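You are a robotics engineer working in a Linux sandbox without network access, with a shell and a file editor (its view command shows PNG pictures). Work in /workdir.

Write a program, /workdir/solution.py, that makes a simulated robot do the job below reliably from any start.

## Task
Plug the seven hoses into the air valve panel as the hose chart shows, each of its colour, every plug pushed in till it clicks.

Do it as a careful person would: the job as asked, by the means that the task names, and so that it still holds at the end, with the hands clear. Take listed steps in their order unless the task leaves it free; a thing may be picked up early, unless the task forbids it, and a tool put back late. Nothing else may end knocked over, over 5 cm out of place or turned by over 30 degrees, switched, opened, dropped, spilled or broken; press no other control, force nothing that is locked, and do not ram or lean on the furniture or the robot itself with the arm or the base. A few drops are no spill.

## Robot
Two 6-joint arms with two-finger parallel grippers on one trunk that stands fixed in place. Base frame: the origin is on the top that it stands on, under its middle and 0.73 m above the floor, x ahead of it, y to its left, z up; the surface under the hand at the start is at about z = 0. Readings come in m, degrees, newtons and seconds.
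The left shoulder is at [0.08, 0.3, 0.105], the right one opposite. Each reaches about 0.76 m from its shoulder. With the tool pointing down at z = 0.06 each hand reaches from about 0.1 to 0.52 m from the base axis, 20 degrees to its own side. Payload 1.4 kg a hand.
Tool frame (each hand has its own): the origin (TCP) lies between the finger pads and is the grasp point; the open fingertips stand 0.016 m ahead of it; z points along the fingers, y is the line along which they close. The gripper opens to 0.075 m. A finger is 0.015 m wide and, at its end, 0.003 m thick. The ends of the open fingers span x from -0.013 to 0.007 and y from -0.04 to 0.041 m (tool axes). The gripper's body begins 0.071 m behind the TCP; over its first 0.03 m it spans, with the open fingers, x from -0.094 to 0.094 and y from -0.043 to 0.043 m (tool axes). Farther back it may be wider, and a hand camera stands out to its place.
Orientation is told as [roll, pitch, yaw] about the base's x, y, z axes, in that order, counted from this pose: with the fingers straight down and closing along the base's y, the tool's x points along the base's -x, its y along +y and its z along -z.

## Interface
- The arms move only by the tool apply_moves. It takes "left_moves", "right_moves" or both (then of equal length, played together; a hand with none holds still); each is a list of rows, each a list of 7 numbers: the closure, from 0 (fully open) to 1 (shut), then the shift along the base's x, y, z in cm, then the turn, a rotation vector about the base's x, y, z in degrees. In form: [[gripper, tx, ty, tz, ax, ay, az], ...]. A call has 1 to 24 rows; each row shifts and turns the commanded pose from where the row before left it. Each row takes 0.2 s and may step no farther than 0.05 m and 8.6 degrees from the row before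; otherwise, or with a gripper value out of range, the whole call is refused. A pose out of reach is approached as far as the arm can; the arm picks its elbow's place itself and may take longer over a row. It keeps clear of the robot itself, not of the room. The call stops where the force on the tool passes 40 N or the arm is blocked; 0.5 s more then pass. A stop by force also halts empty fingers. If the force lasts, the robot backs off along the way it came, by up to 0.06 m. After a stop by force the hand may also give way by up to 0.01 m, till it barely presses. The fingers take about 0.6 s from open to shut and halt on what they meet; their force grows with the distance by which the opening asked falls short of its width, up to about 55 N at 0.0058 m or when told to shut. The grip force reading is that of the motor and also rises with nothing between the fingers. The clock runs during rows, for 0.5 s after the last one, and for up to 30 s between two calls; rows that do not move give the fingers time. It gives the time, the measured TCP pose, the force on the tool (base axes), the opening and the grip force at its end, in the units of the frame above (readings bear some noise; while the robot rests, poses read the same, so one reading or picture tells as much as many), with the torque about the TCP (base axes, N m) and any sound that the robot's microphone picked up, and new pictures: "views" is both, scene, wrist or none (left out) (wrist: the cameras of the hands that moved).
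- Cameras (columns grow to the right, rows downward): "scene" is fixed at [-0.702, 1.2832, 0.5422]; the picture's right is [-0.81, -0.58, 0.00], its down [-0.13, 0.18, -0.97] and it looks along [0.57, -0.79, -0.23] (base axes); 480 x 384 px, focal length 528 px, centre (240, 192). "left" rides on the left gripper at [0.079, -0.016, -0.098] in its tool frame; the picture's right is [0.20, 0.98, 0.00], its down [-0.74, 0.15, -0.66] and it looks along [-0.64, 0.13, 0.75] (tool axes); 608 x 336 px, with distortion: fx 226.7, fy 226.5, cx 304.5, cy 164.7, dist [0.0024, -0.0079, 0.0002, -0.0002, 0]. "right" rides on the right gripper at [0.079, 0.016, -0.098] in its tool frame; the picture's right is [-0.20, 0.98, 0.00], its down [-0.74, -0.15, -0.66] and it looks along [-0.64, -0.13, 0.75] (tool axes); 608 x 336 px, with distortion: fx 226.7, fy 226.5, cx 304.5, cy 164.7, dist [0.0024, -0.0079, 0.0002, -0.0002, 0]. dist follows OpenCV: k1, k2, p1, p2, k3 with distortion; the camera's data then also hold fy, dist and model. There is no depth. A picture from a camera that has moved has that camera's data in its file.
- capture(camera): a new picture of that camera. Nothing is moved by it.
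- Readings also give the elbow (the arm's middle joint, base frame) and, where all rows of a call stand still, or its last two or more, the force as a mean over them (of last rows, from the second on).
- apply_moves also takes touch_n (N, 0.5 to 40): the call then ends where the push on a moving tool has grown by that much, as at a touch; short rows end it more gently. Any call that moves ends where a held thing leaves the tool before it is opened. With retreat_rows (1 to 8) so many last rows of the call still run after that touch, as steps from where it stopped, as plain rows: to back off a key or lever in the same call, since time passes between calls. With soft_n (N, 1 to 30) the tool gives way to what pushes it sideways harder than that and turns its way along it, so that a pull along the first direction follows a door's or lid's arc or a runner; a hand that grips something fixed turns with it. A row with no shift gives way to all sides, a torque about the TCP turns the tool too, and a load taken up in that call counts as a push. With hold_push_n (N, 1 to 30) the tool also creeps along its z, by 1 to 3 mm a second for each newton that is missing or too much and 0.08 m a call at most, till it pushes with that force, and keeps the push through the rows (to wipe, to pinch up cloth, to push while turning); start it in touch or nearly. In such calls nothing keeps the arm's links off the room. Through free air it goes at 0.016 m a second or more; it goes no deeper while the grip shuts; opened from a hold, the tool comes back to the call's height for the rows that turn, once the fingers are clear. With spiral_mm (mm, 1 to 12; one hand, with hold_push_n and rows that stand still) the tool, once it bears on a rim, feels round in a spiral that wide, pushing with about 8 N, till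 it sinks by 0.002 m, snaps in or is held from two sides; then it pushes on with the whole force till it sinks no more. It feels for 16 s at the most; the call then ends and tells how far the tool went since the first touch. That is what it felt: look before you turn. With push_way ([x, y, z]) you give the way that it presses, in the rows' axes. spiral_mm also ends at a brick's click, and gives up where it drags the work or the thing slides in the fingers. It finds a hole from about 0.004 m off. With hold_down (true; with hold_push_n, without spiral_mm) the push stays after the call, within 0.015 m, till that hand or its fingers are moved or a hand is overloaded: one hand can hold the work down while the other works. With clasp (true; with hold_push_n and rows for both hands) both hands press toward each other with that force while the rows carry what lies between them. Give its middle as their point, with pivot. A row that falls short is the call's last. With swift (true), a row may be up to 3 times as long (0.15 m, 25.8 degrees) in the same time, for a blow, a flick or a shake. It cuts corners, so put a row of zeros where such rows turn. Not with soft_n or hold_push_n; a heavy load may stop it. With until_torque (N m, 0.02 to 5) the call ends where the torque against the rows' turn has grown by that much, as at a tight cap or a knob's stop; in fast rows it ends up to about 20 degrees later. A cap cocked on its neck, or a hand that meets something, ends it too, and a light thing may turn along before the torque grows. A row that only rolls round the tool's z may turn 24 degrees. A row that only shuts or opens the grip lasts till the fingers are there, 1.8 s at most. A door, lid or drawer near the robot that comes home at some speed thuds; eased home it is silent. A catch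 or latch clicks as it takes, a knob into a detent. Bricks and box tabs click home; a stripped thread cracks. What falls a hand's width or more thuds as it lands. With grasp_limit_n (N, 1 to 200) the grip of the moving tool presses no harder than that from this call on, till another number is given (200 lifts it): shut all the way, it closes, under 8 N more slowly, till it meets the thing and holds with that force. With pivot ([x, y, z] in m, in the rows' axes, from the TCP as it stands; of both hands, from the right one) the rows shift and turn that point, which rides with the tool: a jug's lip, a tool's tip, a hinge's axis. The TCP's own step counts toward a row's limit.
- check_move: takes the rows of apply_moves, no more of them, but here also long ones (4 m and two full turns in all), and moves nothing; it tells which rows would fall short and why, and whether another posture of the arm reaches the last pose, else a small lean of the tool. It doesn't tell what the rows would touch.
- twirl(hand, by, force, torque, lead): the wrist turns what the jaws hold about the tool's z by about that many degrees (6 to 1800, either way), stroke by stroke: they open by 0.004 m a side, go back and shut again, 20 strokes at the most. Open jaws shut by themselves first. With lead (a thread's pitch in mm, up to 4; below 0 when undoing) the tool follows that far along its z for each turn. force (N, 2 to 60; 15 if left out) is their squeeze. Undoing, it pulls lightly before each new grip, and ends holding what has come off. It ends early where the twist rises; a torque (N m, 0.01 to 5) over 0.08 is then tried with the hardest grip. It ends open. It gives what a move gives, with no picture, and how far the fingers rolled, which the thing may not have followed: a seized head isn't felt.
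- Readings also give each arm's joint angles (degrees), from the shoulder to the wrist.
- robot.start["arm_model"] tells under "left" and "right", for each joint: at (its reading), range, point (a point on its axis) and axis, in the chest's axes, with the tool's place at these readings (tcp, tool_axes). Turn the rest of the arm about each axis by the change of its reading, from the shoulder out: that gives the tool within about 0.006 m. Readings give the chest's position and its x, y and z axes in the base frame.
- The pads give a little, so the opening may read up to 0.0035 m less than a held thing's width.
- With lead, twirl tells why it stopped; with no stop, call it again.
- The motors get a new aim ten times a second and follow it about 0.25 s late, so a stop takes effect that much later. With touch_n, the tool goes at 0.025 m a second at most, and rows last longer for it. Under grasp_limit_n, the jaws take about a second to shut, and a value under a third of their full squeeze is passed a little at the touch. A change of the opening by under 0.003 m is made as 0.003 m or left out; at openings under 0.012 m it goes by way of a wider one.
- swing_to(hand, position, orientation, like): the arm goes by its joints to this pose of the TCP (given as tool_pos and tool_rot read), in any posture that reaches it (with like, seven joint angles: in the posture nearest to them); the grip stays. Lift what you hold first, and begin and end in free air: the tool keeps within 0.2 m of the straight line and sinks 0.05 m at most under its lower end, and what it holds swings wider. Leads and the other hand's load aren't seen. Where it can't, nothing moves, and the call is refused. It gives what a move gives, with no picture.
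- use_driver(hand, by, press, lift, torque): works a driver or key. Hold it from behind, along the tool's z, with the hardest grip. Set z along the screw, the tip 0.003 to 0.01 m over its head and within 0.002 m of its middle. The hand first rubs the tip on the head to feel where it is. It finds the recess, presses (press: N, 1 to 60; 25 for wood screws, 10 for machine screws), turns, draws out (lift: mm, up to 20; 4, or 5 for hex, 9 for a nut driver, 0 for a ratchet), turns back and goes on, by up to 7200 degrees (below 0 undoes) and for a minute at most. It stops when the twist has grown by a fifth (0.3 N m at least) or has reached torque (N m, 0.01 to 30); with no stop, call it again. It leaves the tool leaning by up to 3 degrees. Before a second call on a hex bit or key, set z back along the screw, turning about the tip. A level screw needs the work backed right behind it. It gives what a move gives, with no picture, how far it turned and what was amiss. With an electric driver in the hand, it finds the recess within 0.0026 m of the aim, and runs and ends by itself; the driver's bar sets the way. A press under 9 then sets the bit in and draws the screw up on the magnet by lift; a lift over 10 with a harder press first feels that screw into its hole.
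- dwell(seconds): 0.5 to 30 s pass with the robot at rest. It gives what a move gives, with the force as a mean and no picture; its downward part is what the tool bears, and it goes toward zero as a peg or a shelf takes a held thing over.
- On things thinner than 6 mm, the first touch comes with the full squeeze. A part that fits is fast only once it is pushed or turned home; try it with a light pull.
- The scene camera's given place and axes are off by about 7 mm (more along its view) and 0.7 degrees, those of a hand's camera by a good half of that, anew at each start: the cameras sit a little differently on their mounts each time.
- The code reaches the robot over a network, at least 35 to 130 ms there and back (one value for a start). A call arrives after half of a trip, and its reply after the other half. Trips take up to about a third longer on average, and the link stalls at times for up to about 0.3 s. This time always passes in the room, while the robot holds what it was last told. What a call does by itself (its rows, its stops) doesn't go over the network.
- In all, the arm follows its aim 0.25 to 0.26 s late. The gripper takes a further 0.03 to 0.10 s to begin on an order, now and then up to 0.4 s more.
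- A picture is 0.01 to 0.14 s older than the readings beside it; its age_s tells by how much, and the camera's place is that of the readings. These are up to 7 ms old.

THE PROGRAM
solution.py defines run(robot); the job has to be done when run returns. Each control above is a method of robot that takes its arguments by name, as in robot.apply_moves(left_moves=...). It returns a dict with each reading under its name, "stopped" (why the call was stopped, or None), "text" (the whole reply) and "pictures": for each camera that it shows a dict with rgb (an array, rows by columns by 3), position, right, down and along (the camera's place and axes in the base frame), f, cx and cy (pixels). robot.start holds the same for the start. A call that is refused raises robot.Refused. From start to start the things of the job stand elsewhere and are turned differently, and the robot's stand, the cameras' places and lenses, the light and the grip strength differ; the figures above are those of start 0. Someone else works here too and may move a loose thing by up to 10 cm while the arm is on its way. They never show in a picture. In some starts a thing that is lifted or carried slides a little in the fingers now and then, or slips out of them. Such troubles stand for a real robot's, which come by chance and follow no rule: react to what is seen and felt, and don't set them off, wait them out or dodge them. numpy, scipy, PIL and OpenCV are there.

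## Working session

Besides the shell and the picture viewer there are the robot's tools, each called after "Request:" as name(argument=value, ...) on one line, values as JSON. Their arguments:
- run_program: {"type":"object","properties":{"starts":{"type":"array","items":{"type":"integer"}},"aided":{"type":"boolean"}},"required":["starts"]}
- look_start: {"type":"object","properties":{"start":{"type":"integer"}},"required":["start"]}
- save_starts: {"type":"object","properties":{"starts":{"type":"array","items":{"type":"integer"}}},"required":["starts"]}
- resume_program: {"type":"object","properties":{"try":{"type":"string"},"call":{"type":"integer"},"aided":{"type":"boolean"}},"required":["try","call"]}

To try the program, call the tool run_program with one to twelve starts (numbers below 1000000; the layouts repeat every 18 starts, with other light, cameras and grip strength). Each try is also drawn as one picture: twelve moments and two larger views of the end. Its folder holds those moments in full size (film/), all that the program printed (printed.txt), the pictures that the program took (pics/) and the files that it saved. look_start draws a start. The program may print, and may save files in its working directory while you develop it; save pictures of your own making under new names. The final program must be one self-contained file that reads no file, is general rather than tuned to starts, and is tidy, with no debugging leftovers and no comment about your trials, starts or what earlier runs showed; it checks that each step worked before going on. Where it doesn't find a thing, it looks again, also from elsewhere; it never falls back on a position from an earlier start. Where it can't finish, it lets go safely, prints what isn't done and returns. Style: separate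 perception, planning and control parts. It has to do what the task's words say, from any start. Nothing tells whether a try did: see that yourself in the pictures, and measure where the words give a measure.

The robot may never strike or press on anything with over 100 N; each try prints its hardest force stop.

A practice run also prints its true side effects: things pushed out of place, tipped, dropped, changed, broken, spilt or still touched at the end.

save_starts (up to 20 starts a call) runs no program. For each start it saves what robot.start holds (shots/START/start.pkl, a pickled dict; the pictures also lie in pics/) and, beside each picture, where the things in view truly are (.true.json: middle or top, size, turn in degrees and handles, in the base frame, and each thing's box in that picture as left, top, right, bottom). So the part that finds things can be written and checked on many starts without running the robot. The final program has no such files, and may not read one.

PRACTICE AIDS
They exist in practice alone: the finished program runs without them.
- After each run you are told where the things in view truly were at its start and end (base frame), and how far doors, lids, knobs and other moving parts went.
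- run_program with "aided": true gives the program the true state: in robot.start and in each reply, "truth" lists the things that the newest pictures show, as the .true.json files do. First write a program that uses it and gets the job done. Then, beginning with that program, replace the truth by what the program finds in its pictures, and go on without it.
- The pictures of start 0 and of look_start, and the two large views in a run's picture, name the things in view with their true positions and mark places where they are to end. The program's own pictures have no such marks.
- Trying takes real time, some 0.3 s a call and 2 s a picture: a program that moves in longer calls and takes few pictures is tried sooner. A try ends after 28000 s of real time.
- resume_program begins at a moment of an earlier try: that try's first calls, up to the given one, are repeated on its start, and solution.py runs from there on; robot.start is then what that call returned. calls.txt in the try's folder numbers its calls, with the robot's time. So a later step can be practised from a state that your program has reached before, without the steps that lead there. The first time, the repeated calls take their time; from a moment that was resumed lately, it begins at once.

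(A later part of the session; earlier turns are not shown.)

```bash
cd /workdir; cat src/e_world.py; sed -n 1,270p src/f_plan.py
```

```text
# ======================================================================================
# Planning: what stands where
# ======================================================================================

@functools.cache
def hand_model(side, opening):
    """The hand as boxes in the tool frame, points on them, and the room that each point needs."""
    x0, thickness, z0, z1 = FINGER_STEPS.T
    finger = np.c_[x0, 0 * x0 + 0.0075, 0 * x0 + opening / 2, thickness + opening / 2, z0, z1]

    def mirrored(boxes):
        return boxes[:, [0, 1, 3, 2, 4, 5]] * [1, 1, -1, -1, 1, 1]

    boxes = np.vstack([finger, mirrored(finger), HAND_BOXES if side == "left" else mirrored(HAND_BOXES)])
    points = np.vstack([grid(*[np.linspace(low, high, 2 + int((high - low) / 0.016)) for low, high in box.reshape(3, 2)])
                        for box in boxes])
    points = points[(box_distance(points, boxes).min(1) > -1e-6) & (points[:, 2] > -0.135)]
    return boxes, points, 0.06 * (FINGERTIP - points[:, 2])


@functools.cache
def solids(filled):
    """All that a hand can knock against on the panel, as boxes in the panel's frame."""
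    collars = [(x - 0.008, x + 0.008, y - 0.008, y + 0.008, 0, COLLAR_TOP) for x, y in SOCKETS.values()]
    return np.vstack([panel_boxes(filled), collars, np.r_[PLATE, 0, PLATE_TOP]])


def misfit(a, b):
    """How unlike the two ends of an untouched hose these plugs lie."""
    gap = b.pose.p - a.pose.p
    return (abs(np.linalg.norm(gap) - PLUG_SPACING) / 0.03 + np.linalg.norm(a.axis - b.axis)
            + abs(gap @ (a.axis + b.axis)) / 0.1)


def pair_up(plugs):
    """The pairs among plugs of one colour that lie like the two ends of one hose."""
    def best(rest):
        if len(rest) < 2:
            return 0.0, []
        options = [best(rest[1:])]
        for other in rest[1:]:
            if misfit(rest[0], other) < 2:
                cost, pairs = best([plug for plug in rest[1:] if plug is not other])
                options.append((cost + misfit(rest[0], other) - 2, pairs + [(rest[0], other)]))
        return min(options, key=lambda option: option[0])

    return best(list(plugs)[:10])[1]


class World:
    """The panel with its seated plugs and the ways that their hoses curl, the chart and the loose plugs."""

    def __init__(self, calibration):
        self.calibration = calibration
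        self.dot, self.seated, self.curls, self.plugs = None, {}, {}, []

    def mouth(self, socket):
        return self.calibration.panel.apply(np.r_[SOCKETS[socket], COLLAR_TOP])

    def outlet(self, socket):
        """Where the hose leaves a plug that is seated in this socket."""
        return self.mouth(socket) + UP * (BODY_HALF - CONE_END)

    def seat(self, socket):
        return plug_pose(self.mouth(socket) + UP * BODY_HALF, -UP)

    def note(self, plug):
        """Enters a loose plug in place of what was known there; returns whether it is new."""
        twins = [other for other in self.loose(plug.colour) if np.linalg.norm(other.pose.p - plug.pose.p) < 0.015]
        self.forget(*twins)
        self.plugs.append(plug)
        return not twins

    def forget(self, *plugs):
        self.plugs = [plug for plug in self.plugs if plug not in plugs]

    def loose(self, colour):
        return [plug for plug in self.plugs if plug.colour == colour]

    def pairs(self):
        return [pair for colour in COLOURS for pair in pair_up(self.loose(colour))]

    def partner(self, plug):
        return next((b if a is plug else a for a, b in self.pairs() if plug in (a, b)), None)

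    def curl(self, plug):
        """The direction in which this plug's hose bends by itself, or None."""
        partner = self.partner(plug)
        return plug.curl if partner is None else unit(partner.pose.p - plug.pose.p)

    def unbegun(self, colour):
        """How many hoses of this colour are in no socket."""
        return sum(hose.colour == colour and not self.ends(hose) for hose in CHART)

    def rested(self, plug):
        """The plug set on the table or the plate, if it was seen to be in it or just over it."""
        rings = BODY_RINGS + CONE_RINGS + STEM_RINGS
        points = self.calibration.panel.local(plug.pose.apply([UP * z for _, z in rings]))
        floor = PLATE_TOP * (box_distance(points, np.r_[PLATE, -1, 1][None])[:, 0] < -0.002)
        gap = (points[:, 2] - floor - np.array(rings)[:, 0] * math.sqrt(1 - min(1.0, plug.axis[2] ** 2))).min()
        return Plug(plug.colour, plug.pose.shifted(-gap * UP * (gap < 0.003)), plug.score)

    def ends(self, hose):
        return [socket for socket, other in self.seated.items() if other == hose]

    def slack(self, anchor, point, way):
        """How much hose is left over if it runs from its socket to a point that it leaves in this direction."""
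        chord = self.outlet(anchor) - point
        bends = np.arccos(np.clip([-unit(chord)[2], unit(chord) @ way], -1, 1))
        return HOSE_LENGTHS[self.seated[anchor].colour] - np.linalg.norm(chord) - 0.016 * (bends - np.sin(bends)).sum()

    def held_slack(self, anchor, tool, held, outlet):
        """The same for a hose that leaves the fingers on this side of the tool's x."""
        rear = held.apply(UP * CONE_END)
        gate = np.array([max(rear[0], 0.012) if outlet > 0 else min(rear[0], -0.008 - 0.7 * (PAD - rear)[2]),
                         0.0, rear[2] - 0.8 * (PAD - rear)[2]])
        return self.slack(anchor, tool.apply(gate), outlet * tool.R[:, 0]) - 1.3 * np.linalg.norm(gate - rear)

    def chart_gap(self, points):
        """Distance from the chart's stand; without its dot, from wherever it may be."""
        x, y, z = self.calibration.panel.local(points).T
        front, beside = PLATE[1] + 0.005, np.abs(y + 0.01) - 0.34
        if self.dot is not None:
            front = np.maximum(front, self.dot[0] - CHART_FOOT - 0.13 * np.abs(y - self.dot[1]))
            beside = np.maximum(y - self.dot[1] - CHART_LEFT, self.dot[1] - CHART_RIGHT - y)
        ahead = (front - x) * math.cos(CHART_LEAN) + z * math.sin(CHART_LEAN)
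        return np.max([ahead, beside, z - CHART_TOP], axis=0)

    def gaps(self, points):
        """Each point's distance from the nearest hard thing."""
        posts = np.linalg.norm(points[:, None, :2] - POSTS[:, :2], axis=2) - POSTS[:, 2]
        gaps = np.min([points[:, 2], self.chart_gap(points), np.maximum(posts, points[:, 2:] - POSTS[:, 3]).min(1)], 0)
        local = self.calibration.panel.local(points)
        near = (local[:, 2] < 0.11) & (np.abs(local[:, :2]) < (0.18, 0.22)).all(1)
        gaps[near] = np.minimum(gaps[near], box_distance(local[near], solids(tuple(self.seated))).min(1, initial=1.0))
        return gaps

    def clearance(self, side, tool, opening):
        _, points, room = hand_model(side, opening)
        return (self.gaps(tool.apply(points)) - room).min()

    def headroom(self, side, tool, opening):
        """How far the hand can sink before it meets the table or the panel."""
        points, boxes = self.calibration.panel.local(tool.apply(hand_model(side, opening)[1])), solids(tuple(self.seated))
        over = ((points[:, None, :2] > boxes[:, [0, 2]]) & (points[:, None, :2] < boxes[:, [1, 3]])).all(2)
        return (points[:, 2] - (over * boxes[:, 5]).max(1)).min()

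    def soft_things(self, without=None):
        """Points on the hoses and loose plugs, each with what it costs to touch it."""
        things = [(np.zeros((0, 3)), 0.0)]
        for hose in CHART:
            if len(self.ends(hose)) == 2:
                a, b = map(self.outlet, self.ends(hose))
                things.append((hose_curve(a, UP, b, UP, HOSE_LENGTHS[hose.colour]), 0.1))
        for a, b in self.pairs():
            if without not in (a, b):
                things.append((hose_curve(a.rear, -a.axis, b.rear, -b.axis, HOSE_LENGTHS[a.colour]), 0.5))
        things += [(plug.pose.apply(np.outer(np.linspace(CONE_END, STEM_END, 6), UP)), 1.0)
                   for plug in self.plugs if plug is not without]
        return things

    def hanging_hose(self, anchor, plug=None):
        """The same for a hose with one plug seated; without the other one, wherever it may hang."""
        if plug is not None:
            return [] if plug.hose is None else [(plug.hose, 1.2)]
        start, length = self.outlet(anchor), HOSE_LENGTHS[self.seated[anchor].colour]
        return [(hose_curve(start, UP, start + HANGING_SPAN * heading(angle) - 0.02 * UP, UP, length),
                 0.25 if length < SHORT_HOSE else 0.05) for angle in np.arange(6) * math.pi / 3]


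class SoftThings:
    """Tells how badly a hand would brush against things that give way."""

    def __init__(self, things):
        self.points = np.vstack([points for points, _ in things])
        self.weights = np.concatenate([np.full(len(points), weight) for points, weight in things])

    def cost(self, side, tool, opening, margin=0.01):
        local = tool.local(self.points)
        near = (np.abs(local - [0, 0, -0.08]) < np.add((0.1, 0.065, 0.1), margin)).all(1)
        gaps = box_distance(local[near], hand_model(side, opening)[0]).min(1, initial=1.0)
        return float(np.clip(1 - gaps / margin, 0, 1) @ self.weights[near])


class PlugSearch:
    """The search within a radius for a plug in any posture that is not among the known ones.

    With an anchor it has to be the free plug of the hose in that socket. places tells where to look next.
    """

    def __init__(self, world, colour, middle, radius, likely, anchor):
        self.world, self.colour, self.anchor, self.area = world, colour, anchor, (middle, radius)
        self.likely, self.views, self.plug, self.sure = likely * (1, 1, 0), [], None, False
        self.places = self.likely + grid((-0.05, 0, 0.05), (-0.05, 0, 0.05), [0.015])

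    def is_new(self, points):
        new = np.ones(len(points), bool)
        for plug in self.world.loose(self.colour) if self.world.unbegun(self.colour) else []:
            new &= np.linalg.norm((points - plug.pose.p)[:, :2], axis=1) > 0.022
        for socket in self.world.seated:
            new &= np.linalg.norm(points - self.world.seat(socket).p, axis=1) > 0.018
        return new

    def allowed(self, points):
        middle, radius = self.area
        return ((self.world.gaps(points) > 0.003) & (np.linalg.norm((points - middle)[:, :2], axis=1) < radius)
                & self.is_new(points))

    def lies_in_a_pair(self, plug):
        """Whether a view shows the plug beside another one, as the two of an untouched hose lie."""
        def distance(points):
            return np.linalg.norm((points - plug.pose.p)[..., :2], axis=-1)

        return any(distance(one.pose.p) < 0.025 and misfit(one, other) < 1 for view in self.views for one, other in
                   itertools.permutations(find_lying_plugs(view, self.colour, lambda points: distance(points) < 0.08), 2))

    def likelihood(self, plug):
        """How likely this is the wanted plug; zero or less if it is not to be taken for it."""
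        if not self.is_new(plug.pose.p[None])[0]:
            return 0.0
        if self.anchor is None:
            return plug.score
        if self.world.unbegun(self.colour) and self.lies_in_a_pair(plug):
            return 0.0
        ties = np.mean([joined(view, self.colour, self.world.seat(self.anchor).p, plug.pose.p) for view in self.views])
        return plug.score + 0.3 * ties - 15 * max(0.0, -self.world.slack(self.anchor, plug.rear, -plug.axis))

    def best(self, views, least):
        found = [(self.likelihood(plug), plug) for plug in find_plugs(views, self.colour, self.allowed, *self.area)]
        likelihood, plug = max(found, key=lambda option: option[0], default=(0.0, None))
        return self.world.rested(plug) if likelihood > least else None

    def add(self, view):
        self.views.append(view)
        if len(self.views) > 1:
            self.plug = self.best(self.views, 0.3) or (self.best(self.views[-2:], 0.75) if self.views[2:] else None)
        if self.plug is not None:
            self.places = self.plug.pose.apply(np.outer((-0.012, 0.0, 0.012), UP))
            if self.anchor is not None:
                self.plug.hose = trace_hose(self.views, self.colour, hose_curve(
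                    self.world.outlet(self.anchor), UP, self.plug.rear, -self.plug.axis, HOSE_LENGTHS[self.colour]))
            shares = [plug_share(view, self.colour, self.plug.pose) or 0.0 for view in self.views]
            self.sure = sum(share > 0.5 for share in shares) >= 3 or self.plug.score > 0.88
            return
        middle, radius = self.area
        hints = plug_hints(self.views, self.colour, self.allowed, middle, radius)
        around = [middle * (1, 1, 0) + share * radius * heading(angle) + UP * z
                  for share, angle, z in grid((0.25, 0.5, 0.8), np.arange(12) * math.pi / 6, (0.01, 0.045))]
        self.places = hints[np.argsort(np.linalg.norm(hints - self.likely, axis=1))[:12]] if len(hints) else np.array(around)


# ======================================================================================
# Planning: ways, viewpoints, grasps and insertions
# ======================================================================================

def joint_line(start, end, step=7.0):
    """Joint readings on the straight way to the end, without the start."""
    count = math.ceil(np.abs(end - start).max() / step)
    return [start + (end - start) * k / count for k in range(1, count + 1)]


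def raised(kinematics, q, level, berth):
    """Joint readings with the tool at least this high and this far from the robot's posts, as nearly as the arm can."""
    tool = kinematics.forward(q)
    away = (tool.p - POSTS[:, :3]) * (1, 1, 0)
    shift = np.maximum(0.0, berth - np.linalg.norm(away, axis=1)) @ unit(away)
    if tool.p[2] > level - 0.01 and not shift.any():
        return q
    out = heading(-kinematics.sign * math.radians(q[0]))
    for lean, inward in sorted(grid(np.arange(0, 0.9, 0.15), np.arange(0, 0.2, 0.025)).tolist(),
                               key=lambda option: option[0] + 12 * option[1]):
        lifted = kinematics.inverse(Pose(np.r_[tool.p[:2], max(level, tool.p[2])] + shift - inward * out,
                                         turn(np.cross(out, UP) * lean) @ tool.R))
        if lifted is not None and kinematics.margin(lifted) > 1:
            return lifted
    return q


def tautness(slack):
    """What it costs to leave a hose no more than this much slack."""
    return (max(0.0, 0.09 - slack) / 0.035) ** 2


def plan_route(world, soft, side, start, end, opening, held, leash, lift):
    """The joint path that lifts, crosses and lowers the hand with the least risk, or None.

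    leash is the socket of the held plug's hose and the side on which it leaves the fingers; lift is
    the least level of the crossing.
    """
    calibration, options = world.calibration, {}
    kinematics = calibration.kinematics[side]
    allowed = min(0.0, *(world.clearance(side, calibration.tool(side, q), opening) for q in (start, end))) - 0.004
    for berth, level in itertools.product((0.0, 0.24), np.maximum((0.0, 0.075, 0.1, 0.13, 0.17, 0.21, 0.26), lift)):
        stops = [start, raised(kinematics, start, level, berth), raised(kinematics, end, level, berth), end]
        if np.array(stops).tobytes() in options:
            continue
        path = [q for a, b in zip(stops, stops[1:]) for q in joint_line(a, b)] or [end]
        checked = [q for a, b in zip(stops, stops[1:]) for q in joint_line(a, b, 4.0)][:-1]
        cost, least = 0.03 * len(checked), 1.0
        for q in checked:
            tool = calibration.tool(side, q)
            gap = world.clearance(side, tool, opening)
            if held is not None:
                gap = min(gap, world.gaps((tool @ held).apply([UP * STEM_END]))[0] - 0.004)
            if leash is not None:
                cost += 0.2 * tautness(world.held_slack(leash[0], tool, held, leash[1]))
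            cost += 3 * max(0.0, 1 - gap / 0.02) ** 2 + 0.3 * soft.cost(side, tool, opening, 0.02)
            least = min(least, gap)
        options[np.array(stops).tobytes()] = (cost if least > allowed else np.inf, path)
    cost, path = min(options.values(), key=lambda option: option[0])
    return path if cost < np.inf else None


class Viewpoints:
    """Poses of one hand from which to look, and the choice of the next one."""

    def __init__(self, world, side, lens):
        """lens is a view from this hand, with the open fingers cut out."""
        self.world, self.side = world, side
        self.lens, self.tools, joints = lens.at(Pose(np.zeros(3), np.eye(3))), [], []
        kinematics = world.calibration.kinematics[side]
        for swing, reach, z, roll, lean in grid(kinematics.sign * np.radians(np.arange(-78, 91, 12)),
                                                np.arange(0.15, 0.5, 0.055), (0.11, 0.15, 0.21), np.radians((-90, -45, 0, 45, 90)), (0.0, 0.45)):
            R = leaning(swing, lean) @ turn(UP * roll)
            tool = Pose(np.r_[kinematics.base[:2], z] + reach * heading(swing), R)
            q = kinematics.inverse(tool)
            if q is not None and kinematics.margin(q) > 0:
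                self.tools.append(tool)
                joints.append(q)
        cameras = [tool @ world.calibration.mount(side) for tool in self.tools]
        self.joints, self.eyes = np.array(joints), np.array([camera.p for camera in cameras])
        self.axes = np.array([camera.R for camera in cameras])

    def sight(self, points):
        """For each pose and point: whether it is in the picture, and the ray to it."""
        rays = points - self.eyes[:, None]
        return self.lens.shows(rays @ self.axes, border=20), rays

    def best(self, gains, q, soft):
        """The best worth and pose among those that are free, given what each would show."""
        worth = gains / (1 + np.abs(self.joints - q)[:, :5].max(1) / 120 + np.abs(self.joints - q)[:, 5] / 300)
        best = (0.0, None)
        for k in np.argsort(-worth)[:400]:
            tool = self.tools[k]
            if worth[k] <= best[0]:
                break
            if (self.world.calibration.margin(self.side, tool) > 3
                    and self.world.clearance(self.side, tool, FULL_OPENING) > 0.02):
                value = worth[k] / (1 + 4 * soft.cost(self.side, tool, FULL_OPENING, 0.02))
                best = max(best, (value, tool), key=lambda option: option[0])
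        return best

    def to_cover(self, points, weights, q, soft):
        """The pose that shows the most of these places on the table."""
        shown, rays = self.sight(points)
        steep = np.linalg.norm(rays, axis=2) < np.minimum(0.36, -2.0 * rays[..., 2])
        return self.best((shown & steep) @ weights, q, soft)

    def to_inspect(self, points, views, q, soft, near=0.2):
        """The pose that shows these points from near by and from a new side."""
        shown, rays = self.sight(points)
        gains = shown * np.minimum(1, near / np.linalg.norm(rays, axis=2)) ** 2
        for view in views:
            parallax = np.linalg.norm(unit(rays) - unit(points - view.pose.p), axis=2)
            gains *= np.where(view.shows(points), np.minimum(1, parallax / 0.8), 1)
        panel, boxes = self.world.calibration.panel, panel_boxes(tuple(self.world.seated))
        boxes = boxes[box_distance(panel.local(points), boxes).min(0, initial=1.0) > 0]
        for k in np.nonzero(gains.any(1))[0]:
            gains[k] *= first_hit(boxes, panel.local(self.eyes[k]), rays[k] @ panel.R) > 0.98
        return self.best(gains.sum(1), q, soft)


# How a hose leaves a held plug: on which side of the tool's x, and, if known, by how many degrees
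# about the plug's axis the way that it curls is turned from the fingers' closing line.
Trail = collections.namedtuple("Trail", "outlet curl")


@dataclass
class Grasp:
    """A way to take a plug: with which hand, along which line, from what opening, and how it then lies in the tool."""
    side: str
    plug: Plug
    closing: np.ndarray
    opening: float
    held: Pose
    trail: Trail

    @property
    def tool(self):
        return tool_for(self.plug.pose.p, self.plug.axis, self.closing, self.held)


@dataclass
class Insertion:
    """How a plug goes into a socket.

    A hose's first plug is brought in low from the outset, so that the other one trails to the landing.
    curl is the heading in degrees towards which the hose will then bend.
    """
    socket: int
    closing: np.ndarray
    curl: int = None
    outset: Pose = None
    landing: np.ndarray = None

    def tool(self, world, held, height=BODY_HALF - STEM_END):
        """The tool's pose with the plug's tip this high over the socket's mouth."""
        return tool_for(world.mouth(self.socket) + UP * (height + STEM_END), -UP, self.closing, held)

    def lookout(self, world, held):
        """The pose from which the plug and the socket are looked at before the plug is set down."""
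        return self.tool(world, held, 0.014).shifted(0.005 * self.closing)


class MouthSearch:
    """The odds of where a socket's mouth truly is, given where the plug's tip has missed it."""

    def __init__(self, seen):
        self.places = seen + grid(*[np.arange(-4, 4.1, 0.25) * MM] * 2, [0.0])
        self.odds = self.bell(seen, 0.0008) + 0.08 * self.bell(seen, 0.002)

    def bell(self, middle, width):
        return np.exp(-0.5 * (np.linalg.norm((self.places - middle)[:, :2], axis=1) / width) ** 2)

    def missed(self, place):
        self.odds *= 1 - 0.93 * np.minimum(1, 1.3 * self.bell(place, 0.0008))

    def best(self):
        size = math.isqrt(len(self.odds))
        return self.places[cv2.GaussianBlur(self.odds.reshape(size, size), (0, 0), 2.5).argmax()]


# A place for a plug's tip and the level direction in which the stem points there, in the panel's frame.
Spot = collections.namedtuple("Spot", "place inward at_wall")


@dataclass
class Swivel:
    """A turn of the plug between the pads until it points down, while a wall or the table's friction holds its tip."""
    spot: Spot
    sense: int
    slope: float
    angle: float

    def push(self, world):
        """The force with which the tip is pressed on."""
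        return 2.5 * world.calibration.panel.R @ self.spot.inward if self.spot.at_wall else -4.5 * UP

    def pose(self, world, held, share, gap=0.0):
        """The tool's pose, the plug in the tool and its tip when this share of the turn is done."""
        panel = world.calibration.panel
        inward, slope = panel.R @ self.spot.inward, self.slope + share * (math.pi / 2 - self.slope)
        sin, cos = math.sin(slope), math.cos(slope)
        off = max(STEM_RADIUS * sin, 0.0068 * sin - (STEM_END - BODY_HALF) * cos) * self.spot.at_wall
        tip = panel.apply(self.spot.place) - inward * off + UP * STEM_RADIUS * cos - gap * unit(self.push(world))
        held, axis = swivelled(held, (1 - share) * hold_angle(held) + share * self.angle), inward * cos - UP * sin
        return tool_for(tip - STEM_END * axis, axis, self.sense * skew(UP) @ inward, held), held, tip


class Planner:
    """Chooses how to bring the next plug of a hose into a socket.

    A hose is begun at an outer socket, so that its other plug comes to lie on free table; where its own
    sockets do not serve, the first plug waits in another one and is moved last. Each choice comes with a
    cost; failures add chance to the costs, so that a new try differs from one that failed.
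    """

    NO_LANDING, WAITING, FETCHING, WINDING = 15.0, 3.0, 30.0, 8.0
    # The slopes in degrees at which a plug's swivel can begin, with their costs.
    WALL_SLOPES, TABLE_SLOPES = {14: 3.0, 25: 1.0, 40: 1.0, 55: 1.0, 70: 1.0}, {65: 2.0, 78: 0.7, 90: 0.3}
    WALL_SPOTS = [Spot(np.r_[a + (b - a) * t, 0.012], heading(wall[4]), True)
                  for wall in WALLS for a, b in [(wall[:2], wall[2:4])]
                  for t in np.linspace(0, 1, 2 + int(np.linalg.norm(b - a) / 0.025))]

    def __init__(self, world, hose, failures=0):
        self.world, self.hose, self.length = world, hose, HOSE_LENGTHS[hose.colour]
        self.random, self.failures = np.random.default_rng(failures), failures
        self.soft, self.anchor = SoftThings(world.soft_things()), next(iter(world.ends(hose)), None)
        self.sockets = [n for n in hose.sockets if n not in world.seated]
        if self.anchor is None:
            outer = [n for n in OUTER_SOCKETS if n not in world.seated
                     and min(np.linalg.norm(SOCKETS[n] - SOCKETS[m]) for m in hose.sockets) < self.length - 0.11]
            own = [n for n in outer if n in hose.sockets]
            serve = min(map(self.socket_cost, own), default=np.inf) <= 2 * self.WAITING + 2
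            self.sockets = own if serve else outer or self.sockets

    def pose_cost(self, side, tool, opening, soft, squeeze=0.0):
        """What speaks against a pose; it may lie by the squeeze too low."""
        margin = self.world.calibration.margin(side, tool)
        if margin < 3:
            return np.inf
        clearance = self.world.clearance(side, tool.shifted(1.5 * squeeze * UP), opening) - 0.5 * squeeze
        if clearance < 0:
            return np.inf
        return (max(0.0, 1 - margin / 12) + max(0.0, 1 - clearance / 0.005) + soft.cost(side, tool, opening)
                + 0.3 * min(self.failures, 4) * self.random.random())

    def leash_cost(self, tool, held, outlet):
        slack = 1.0 if self.anchor is None else self.world.held_slack(self.anchor, tool, held, outlet)
        return tautness(slack) if slack > 0.035 else np.inf

    def winding_cost(self, side, start, end, outlet):
        """What it costs if a move between these joint readings winds the hose round the fingers."""
        if self.anchor is None:
            return 0.0
        tools = map(self.world.calibration.kinematics[side].forward, [start] + joint_line(start, end, 12.0))
        angles = [np.angle(complex(*(self.world.mouth(self.anchor) - tool.p)[:2]) / complex(*outlet * tool.R[:2, 0]))
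                  for tool in tools]
        return self.WINDING * (abs(np.unwrap(angles)[-1]) > math.pi)

    def crowding(self, place, radius):
        return np.clip(1 - np.linalg.norm(self.soft.points - place, axis=1) / radius, 0, 1) @ self.soft.weights

    def landing_cost(self, place, way):
        """How hard it would be to take the hose's free plug and insert it, if it came to rest here from this way."""
        edge = box_distance(self.world.calibration.panel.local([place]), np.r_[PLATE, -1, 1][None])[0, 0]
        if edge < 0 or self.world.chart_gap(place[None])[0] < 0.06:
            return np.inf
        if self.length < SHORT_HOSE:
```

```bash
cd /workdir; sed -n 270,530p src/f_plan.py; cat dev/t10.py
```

```text
        if self.length < SHORT_HOSE:
            axis, angles, play, room = -UP, (40,), 0.015, 0.025
        else:
            axis, angles, play, room = unit(way - 0.2 * UP), (170, 150, 10), 0.03, 0.05
        cost = 3 * max(0.0, 1 - edge / room) + self.crowding(place, 0.06) / 4
        for aside in (-play, play):
            centre = place * (1, 1, 0) + aside * np.cross(UP, way) + UP * max(0.01, -STEM_END * axis[2])
            options = [self.NO_LANDING]
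            for side, sign, degrees in itertools.product(SIDES, (1, -1), angles):
                tool = tool_for(centre, axis, sign * np.cross(UP, way), holding(math.radians(degrees), END_HOLD))
                taking = self.pose_cost(side, tool, PICK_OPENING, self.soft, 0.005) if tool.R[2, 2] < 0 else np.inf
                if taking < min(options):
                    options.append(taking + self.ending_cost(side, degrees, Trail(1 if degrees > 90 else -1, None)))
            cost += min(options) / 2
        return cost

    def free_landings(self):
        """Where the hose's free plug may come to rest: costs and places."""
        mouth, options = self.world.mouth(self.anchor) * (1, 1, 0), []
        seated = np.reshape([self.world.mouth(n) * (1, 1, 0) - mouth
                             for n in self.world.seated if n != self.anchor], (-1, 3))
        spans = [HANGING_SPAN] if self.length < SHORT_HOSE else np.arange(self.length - TRAIL_SLACK, 0.12, -0.045)
        for angle, span in grid(np.radians(np.arange(0, 360, 15)), spans):
            way = heading(angle)
            across = np.linalg.norm(seated - np.outer(np.clip(seated @ way, 0, span), way), axis=1)
            place = mouth + span * way + UP * 0.01
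            options.append((self.landing_cost(place, way) + 30 * (spans[0] - span)
                            + np.clip(1.5 - across / 0.03, 0, 1).sum(), place))
        return [option for option in options if option[0] < np.inf]

    @functools.cache
    def landings(self, curl):
        """The same, best first, for a hose that curls towards this heading."""
        def strain(place):
            way = unit((place - self.world.mouth(self.anchor)) * (1, 1, 0))
            return 0.0 if curl is None else math.acos(np.clip(way @ heading(math.radians(curl)), -1, 1))

        return sorted(((cost + (strain(place) / CURL_PLAY[self.hose.colour]) ** 2, place)
                       for cost, place in self.free_landings), key=lambda option: option[0])

    def best_landing(self, curl):
        return min([self.NO_LANDING] + [cost for cost, _ in self.landings(curl)])

    @functools.cache
    def sequel(self, socket):
        """The planner for the hose's other plug once this one is in the socket."""
        world = copy.copy(self.world)
        world.seated = {**world.seated, socket: self.hose}
        return Planner(world, self.hose, self.failures)

    def laid_out(self, side, held, insertion, tool):
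        """The insertion with the best outset and landing for a hand now at this pose, with their cost."""
        mouth, base = self.world.mouth(insertion.socket), self.world.calibration.kinematics[side].base
        best = (np.inf, insertion)
        for cost, place in self.sequel(insertion.socket).landings(insertion.curl):
            out = (place - mouth) * (1, 1, 0)
            cost += 2 * np.linalg.norm(place - tool.p)
            for beyond in (0.07, 0.04, 0.015, -0.01) if cost < best[0] else ():
                centre = place + (beyond + max(0.0, 0.125 - np.linalg.norm(out))) * unit(out) + UP * 0.075
                swing = np.angle(complex(*(centre - base)[:2]) / complex(*(mouth - base)[:2]))
                for lean in (0.0, 0.3, -0.3):
                    axis = turn(lean * unit(np.cross(centre - base, UP))) @ -UP
                    outset = tool_for(centre, axis, turn(UP * swing) @ insertion.closing, held)
                    total = cost + 15 * (0.07 - beyond) + abs(lean) + self.pose_cost(side, outset, 0.013, self.soft)
                    if total < best[0]:
                        best = (total, replace(insertion, outset=outset, landing=place))
        return best

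    @functools.cache
    def socket_cost(self, socket, curl=None):
        """What the rest of the hose will cost once this plug is in the socket and curls towards this heading."""
        if self.anchor is None:
            return self.sequel(socket).best_landing(curl) + self.WAITING * (socket not in self.hose.sockets)
        return sum(min(self.reach_cost(side, self.anchor) + self.reach_cost(side, last) for side in SIDES)
                   for last in self.sockets if last != socket)

    def reach_cost(self, side, socket):
        margin = max(self.world.calibration.margin(side, Insertion(socket, heading(angle)).tool(
            self.world, holding(1.2, END_HOLD), 0.02)) for angle in np.arange(12) * math.pi / 6)
        return min(self.NO_LANDING, max(0.0, 15 - margin) ** 2 / 50)

    def lay_down(self, side, held, outlet, tool):
        """The pose over free table at which a hand that is now at this pose had best let go of a plug, or None."""
        planner = self.sequel(min(self.sockets, key=self.socket_cost)) if self.anchor is None else self
        landings = planner.landings(self.world.curls.get(self.anchor))
        best = (np.inf, None)
        for (cost, place), angle in itertools.product(landings[:8], np.radians(np.arange(0, 360, 30))):
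            pose = Pose(place + 0.06 * UP, leaning(angle, 0.0))
            cost += (self.pose_cost(side, pose, PICK_OPENING, self.soft) + self.leash_cost(pose, held, outlet)
                     + 2 * np.linalg.norm(place - tool.p) + 0.2 * np.linalg.norm(turn_between(tool.R, pose.R)))
            best = min(best, (cost, pose), key=lambda option: option[0])
        return best[1]

    def distance_cost(self, place):
        """What it costs to bring a plug from this place to the best of the sockets."""
        costs = np.array([self.socket_cost(socket) for socket in self.sockets])
        return (5 * np.linalg.norm([self.world.mouth(socket) - place for socket in self.sockets], axis=1)
                + costs - costs.min()).min()

    @functools.cache
    def seatings(self, side, degrees, outlet):
        """The same as seatings_of for a plug that is held by its end at this angle."""
        return self.seatings_of(side, holding(math.radians(degrees), END_HOLD), outlet)

    def seatings_of(self, side, held, outlet):
        """The cost, the socket and the closing line's heading of each pose that pushes this held plug home."""
        options, kinematics = [], self.world.calibration.kinematics[side]
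        slant = 6 * max(0.0, abs(hold_angle(held) - math.radians(80)) - math.radians(10))
        for socket, degrees in itertools.product(self.sockets, range(0, 360, 15)):
            tool = Insertion(socket, heading(math.radians(degrees))).tool(self.world, held)
            if self.world.calibration.margin(side, tool.shifted(0.03 * UP)) < 2:
                continue
            cost = self.pose_cost(side, tool, 0.025, self.soft) + self.leash_cost(tool, held, outlet)
            if cost < np.inf:
                _, at, axes = kinematics.chain(kinematics.inverse(tool))
                levers = np.cross(axes[3:], self.world.mouth(socket) - at[3:])[:, 2]
                options.append((cost + slant + (np.linalg.norm(levers) / 0.07) ** 2, socket, degrees))
        return options

    def insertions(self, seatings, curl):
        """The insertions for these seatings, with costs that include the rest of the hose."""
        for cost, socket, degrees in seatings:
            insertion = Insertion(socket, heading(math.radians(degrees)), None if curl is None else (degrees - curl) % 360)
            yield cost + self.socket_cost(socket, insertion.curl), insertion

    @functools.cache
    def insertion_cost(self, side, degrees, trail):
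        if not UPRIGHT[0] < math.radians(degrees) < UPRIGHT[1]:
            return np.inf
        return min((cost for cost, _ in self.insertions(self.seatings(side, degrees, trail.outlet), trail.curl)),
                   default=np.inf)

    def insertion(self, side, held, trail, q):
        """The best insertion from these joint readings, with its cost."""
        kinematics, best, options = self.world.calibration.kinematics[side], (np.inf, np.inf, None), []
        if not is_upright(held, 0.12):
            return best[1:]
        for cost, insertion in self.insertions(self.seatings_of(side, held, trail.outlet), trail.curl):
            goal = kinematics.inverse(insertion.tool(self.world, held))
            options.append((cost + ((goal[5] - q[5]) / 150) ** 2 + self.winding_cost(side, q, goal, trail.outlet),
                            cost, insertion))
        options.sort(key=lambda option: option[0])
        for socket in self.sockets:
            for total, cost, insertion in [option for option in options if option[2].socket == socket][:3]:
                if self.anchor is None:
                    extra, insertion = self.laid_out(side, held, insertion, kinematics.forward(q))
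                    total += min(extra, self.NO_LANDING) - self.sequel(socket).best_landing(insertion.curl)
                best = min(best, (total, cost, insertion), key=lambda option: option[0])
        return best[1:]

    def spots(self):
        """Where a plug can be stood upright: at the walls and, on a tethered hose, on the table near its socket."""
        spots, panel = list(self.WALL_SPOTS), self.world.calibration.panel
        around = grid(np.arange(12) * math.pi / 6, (0.35, 0.5), (-0.6, 0.0, 0.6)) if self.anchor is not None else []
        for angle, share, aside in around:
            place = np.r_[SOCKETS[self.anchor], 0.0] + share * self.length * heading(angle)
            if (self.world.gaps(panel.apply([place + 0.02 * UP]))[0] > 0.019
                    and not self.crowding(panel.apply(place), 0.025)):
                spots.append(Spot(place, heading(angle + aside), False))
        return spots

    @functools.cache
    def stance_cost(self, side, spot, sense, slope, degrees, outlet):
        """The cost of standing at a spot with the plug at this slope and at this angle in the tool."""
        swivel = Swivel(self.spots[spot], sense, math.radians(slope), 0.0)
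        tool, held, _ = swivel.pose(self.world, holding(math.radians(degrees), END_HOLD), 0.0)
        if tool.R[2, 2] > -0.5 or self.world.calibration.margin(side, tool.shifted(0.03 * UP)) < 2:
            return np.inf
        return (self.pose_cost(side, tool, 0.013, self.soft) + 0.5 * max(0.0, 0.9 + tool.R[2, 2]) / 0.1
                + 0.5 * self.leash_cost(tool, held, outlet))

    def swivels(self, side, degrees, trail):
        """All ways to stand a plug upright that lies at this angle in the tool; costs include the insertion."""
        options = []
        for end, (index, spot) in itertools.product((60, 70, 80, 90), enumerate(self.spots)):
            sense, swing = int(np.sign(degrees - end)), abs(degrees - end)
            for slope, cost in (self.WALL_SLOPES if spot.at_wall else self.TABLE_SLOPES).items():
                cost += self.insertion_cost(side, end, trail)
                if swing >= 15 and cost < np.inf and not (spot.at_wall and slope >= 70 and swing >= 45):
                    cost += self.stance_cost(side, index, sense, slope, degrees, trail.outlet)
                    if cost < np.inf:
                        cost += (self.stance_cost(side, index, sense, 90, end, trail.outlet) + self.spot_cost(index)
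                                 + 0.02 * max(0, swing + slope - 115) * spot.at_wall)
                        options.append((cost, Swivel(spot, sense, math.radians(slope), math.radians(end))))
        return [option for option in options if option[0] < np.inf]

    @functools.cache
    def spot_cost(self, spot):
        return 0.6 * self.distance_cost(self.world.calibration.panel.apply(self.spots[spot].place))

    def swivel(self, side, held, trail, q):
        """The best swivel from these joint readings, with its cost."""
        calibration, best = self.world.calibration, (np.inf, np.inf, None)
        degrees = 5 * round(math.degrees(hold_angle(held)) / 5)
        for cost, swivel in sorted(self.swivels(side, degrees, trail), key=lambda option: option[0]):
            start = calibration.kinematics[side].inverse(swivel.pose(self.world, held, 0.0)[0])
            if start is None or cost > best[0]:
                continue
            total = cost + (np.abs(start - q).max() / 150) ** 2 + self.winding_cost(side, q, start, trail.outlet)
            tools = (swivel.pose(self.world, held, share)[0] for share in np.linspace(0, 1, 6))
            if total < best[0] and all(calibration.margin(side, tool) > 1
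                                       and self.world.clearance(side, tool, 0.013) > -0.001 for tool in tools):
                best = (total, cost, swivel)
        return best[1:]

    @functools.cache
    def ending_cost(self, side, degrees, trail):
        direct = self.insertion_cost(side, degrees, trail)
        return min([direct] + [cost for cost, _ in self.swivels(side, degrees, trail)])

    def grasps(self, plug, squeeze, opening):
        """All ways to take the plug, with their costs."""
        hose = [] if self.anchor is None else self.world.hanging_hose(self.anchor, plug)
        soft, curl, options = SoftThings(self.world.soft_things(plug) + hose), self.world.curl(plug), []
        back = -plug.axis if self.anchor is None else 0.5 * unit(self.world.outlet(self.anchor) - plug.rear) - plug.axis
        for degrees, spin in itertools.product(range(-30, 211, 10), np.radians(np.arange(0, 360, 10))):
            closing = plug.pose.R @ heading(spin)
            held = holding(math.radians(degrees), STEEP_HOLD if plug.is_steep else END_HOLD)
            tool = tool_for(plug.pose.p, plug.axis, closing, held)
            if tool.R[2, 2] > -0.5:
                continue
            turned = None if curl is None else 15 * round(
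                math.degrees(math.atan2(curl @ np.cross(plug.axis, closing), curl @ closing)) / 15)
            grasp = functools.partial(Grasp, plug=plug, closing=closing, opening=opening, held=held,
                                      trail=Trail(1 if back @ tool.R[:, 0] > 0 else -1, turned))
            lean = (1 + tool.R[2, 2]) * (3 if self.anchor is None or plug.is_steep else 7) + 0.5 * abs(closing[2])
            end_on = 2.5 * math.exp(-((degrees - 131) / 30) ** 2) * (not plug.lies_flat)
            for side in SIDES:
                cost = self.pose_cost(side, tool, opening, soft, squeeze)
                for height in (0.02, 0.045) if cost < np.inf else ():
                    cost += 0.3 * self.pose_cost(side, tool.shifted(height * approach_way(plug, tool)), opening, soft)
                if cost < np.inf:
                    options.append((cost + lean + end_on - 0.7 * (opening == WIDE_OPENING), degrees, grasp(side)))
        return options

    def grasp(self, plugs, active):
        """The best grasp on any of the plugs, with its cost; the active side is preferred.

        At worst it only serves to fetch the plug and to lay it down where it is easier to take.
        """
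        best = (np.inf, None)
        usual = (WIDE_OPENING, PICK_OPENING) if self.anchor is not None and plugs[0].is_steep else (PICK_OPENING,)
        for squeeze, openings in ((0.0055, usual), (0.009, (PICK_OPENING,)), (0.009, (NARROW_OPENING,))):
            options = [(cost + distance + 0.4 * (grasp.side != active), degrees, grasp)
                       for plug in plugs for distance in [self.distance_cost(plug.pose.p)] for opening in openings
                       for cost, degrees, grasp in self.grasps(plug, squeeze, opening)]
            for cost, degrees, grasp in sorted(options, key=lambda option: option[0]):
                if cost < best[0]:
                    rest = min(self.ending_cost(grasp.side, degrees, grasp.trail), self.FETCHING)
                    best = min(best, (cost + rest, grasp), key=lambda option: option[0])
            if best[0] < self.FETCHING:
                break
        return best


def approach_way(plug, tool):
    """The direction from which the open fingers come to a plug."""
    return unit(UP - 2 * tool.R[:, 2]) if plug.is_steep else UP
exec(open('dev/lib.py').read())
PL=pickle.load(open('dev/plugs.pkl','rb'))
D=math.degrees
def step(w,hose,plugs,anchor,tag):
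    cal=w.calibration; t=time.time(); P=Planner(w,hose)
    cost,g=P.grasp(plugs,None)
    if g is None: print('   ',tag,hose,'NONE',[p.pose.p.round(2) for p in plugs]); return
    touch=0 if g.plug.hose is None else SoftThings([(g.plug.hose,1.0)]).cost(g.side,g.tool,g.opening)
    o=w.partner(g.plug); w.forget(g.plug,o); P=Planner(w,hose)
    q=cal.joints(g.side,g.tool); c2,sw=P.swivel(g.side,g.held,g.trail,q); c3,ins=P.insertion(g.side,g.held,g.trail,q); held=g.held; ws=''; ol=g.trail.outlet
    if c2<c3:
        tool,held,tip=sw.pose(w,g.held,1.0); q=cal.joints(g.side,tool); c3,ins=P.insertion(g.side,held,g.trail,q)
        ws='| %s %.0f>%.0f'%('wall' if sw.spot.at_wall else 'table',D(sw.slope),D(sw.angle))
        if anchor: ws+=' sl %.0f %.0f'%(1000*w.held_slack(anchor,*sw.pose(w,g.held,0)[:2],ol),1000*w.held_slack(anchor,tool,held,ol))
    if ins is None: print('   ',tag,hose,'NOINS %.1f'%cost); return
    if V or cost>(9 if anchor else 14):
        land='' if ins.landing is None else 'curl %s land %.0f'%(ins.curl,np.angle(complex(*(ins.landing-w.mouth(ins.socket))[:2]),deg=True)%360)
        print('   ',tag,hose.colour[0],'%.1f'%cost,g.side[0],'phi %.0f lean %.0f'%(D(hold_angle(g.held)),D(math.acos(-g.tool.R[2,2]))),'o%.0f touch %.1f'%(g.opening*1000,touch) if anchor else '',ws,'| ins',ins.socket,'%.1f'%c3,land if not anchor else 'sl %.0f'%(1000*w.held_slack(anchor,ins.tool(w,held),held,ol)),'WIND' if P.winding_cost(g.side,q,cal.joints(g.side,ins.tool(w,held)),ol) else '','%.0fs'%(time.time()-t))
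    w.seated[ins.socket]=hose
    return ins
V=sys.argv[1]=='v'
if sys.argv[0].endswith('t10.py'):
  for s in map(int,sys.argv[3:]):
    st,cal,W,T=calibrated(s); w=World(cal)
    dots=[d for v in W for d in find_chart_dots(v,cal.panel)]
    w.dot=np.median(dots,0) if dots else None
    w.plugs=[Plug(c,Pose(p,R)) for c,p,R in PL[s]]
    print('==',s,cal.panel.p[:2])
    for hose in CHART:
        if hose.colour[0] in sys.argv[2]:
          ins=step(w,hose,w.loose(hose.colour),None,'1')
          if ins is not None and ins.landing is not None:
            way=unit((ins.landing-w.mouth(ins.socket))*(1,1,0))
            p=Plug(hose.colour,plug_pose(ins.landing,way-0.25*UP) if hose.colour!='blue' else plug_pose(ins.landing+0.016*UP,-UP))
            p.hose=hose_curve(w.outlet(ins.socket),UP,p.rear,-p.axis,HOSE_LENGTHS[hose.colour])
            step(w,hose,[p],ins.socket,'2')
            if ins.socket not in hose.sockets and len(w.ends(hose))==2:
                del w.seated[ins.socket]
                step(w,hose,[Plug(hose.colour,w.seat(ins.socket))],w.ends(hose)[0],'3')
        else:
            pr=[p for p in w.pairs() if p[0].colour==hose.colour]
            if pr: w.forget(*pr[0])
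        for n in w.ends(hose): del w.seated[n]
        for n in hose.sockets: w.seated[n]=hose
```

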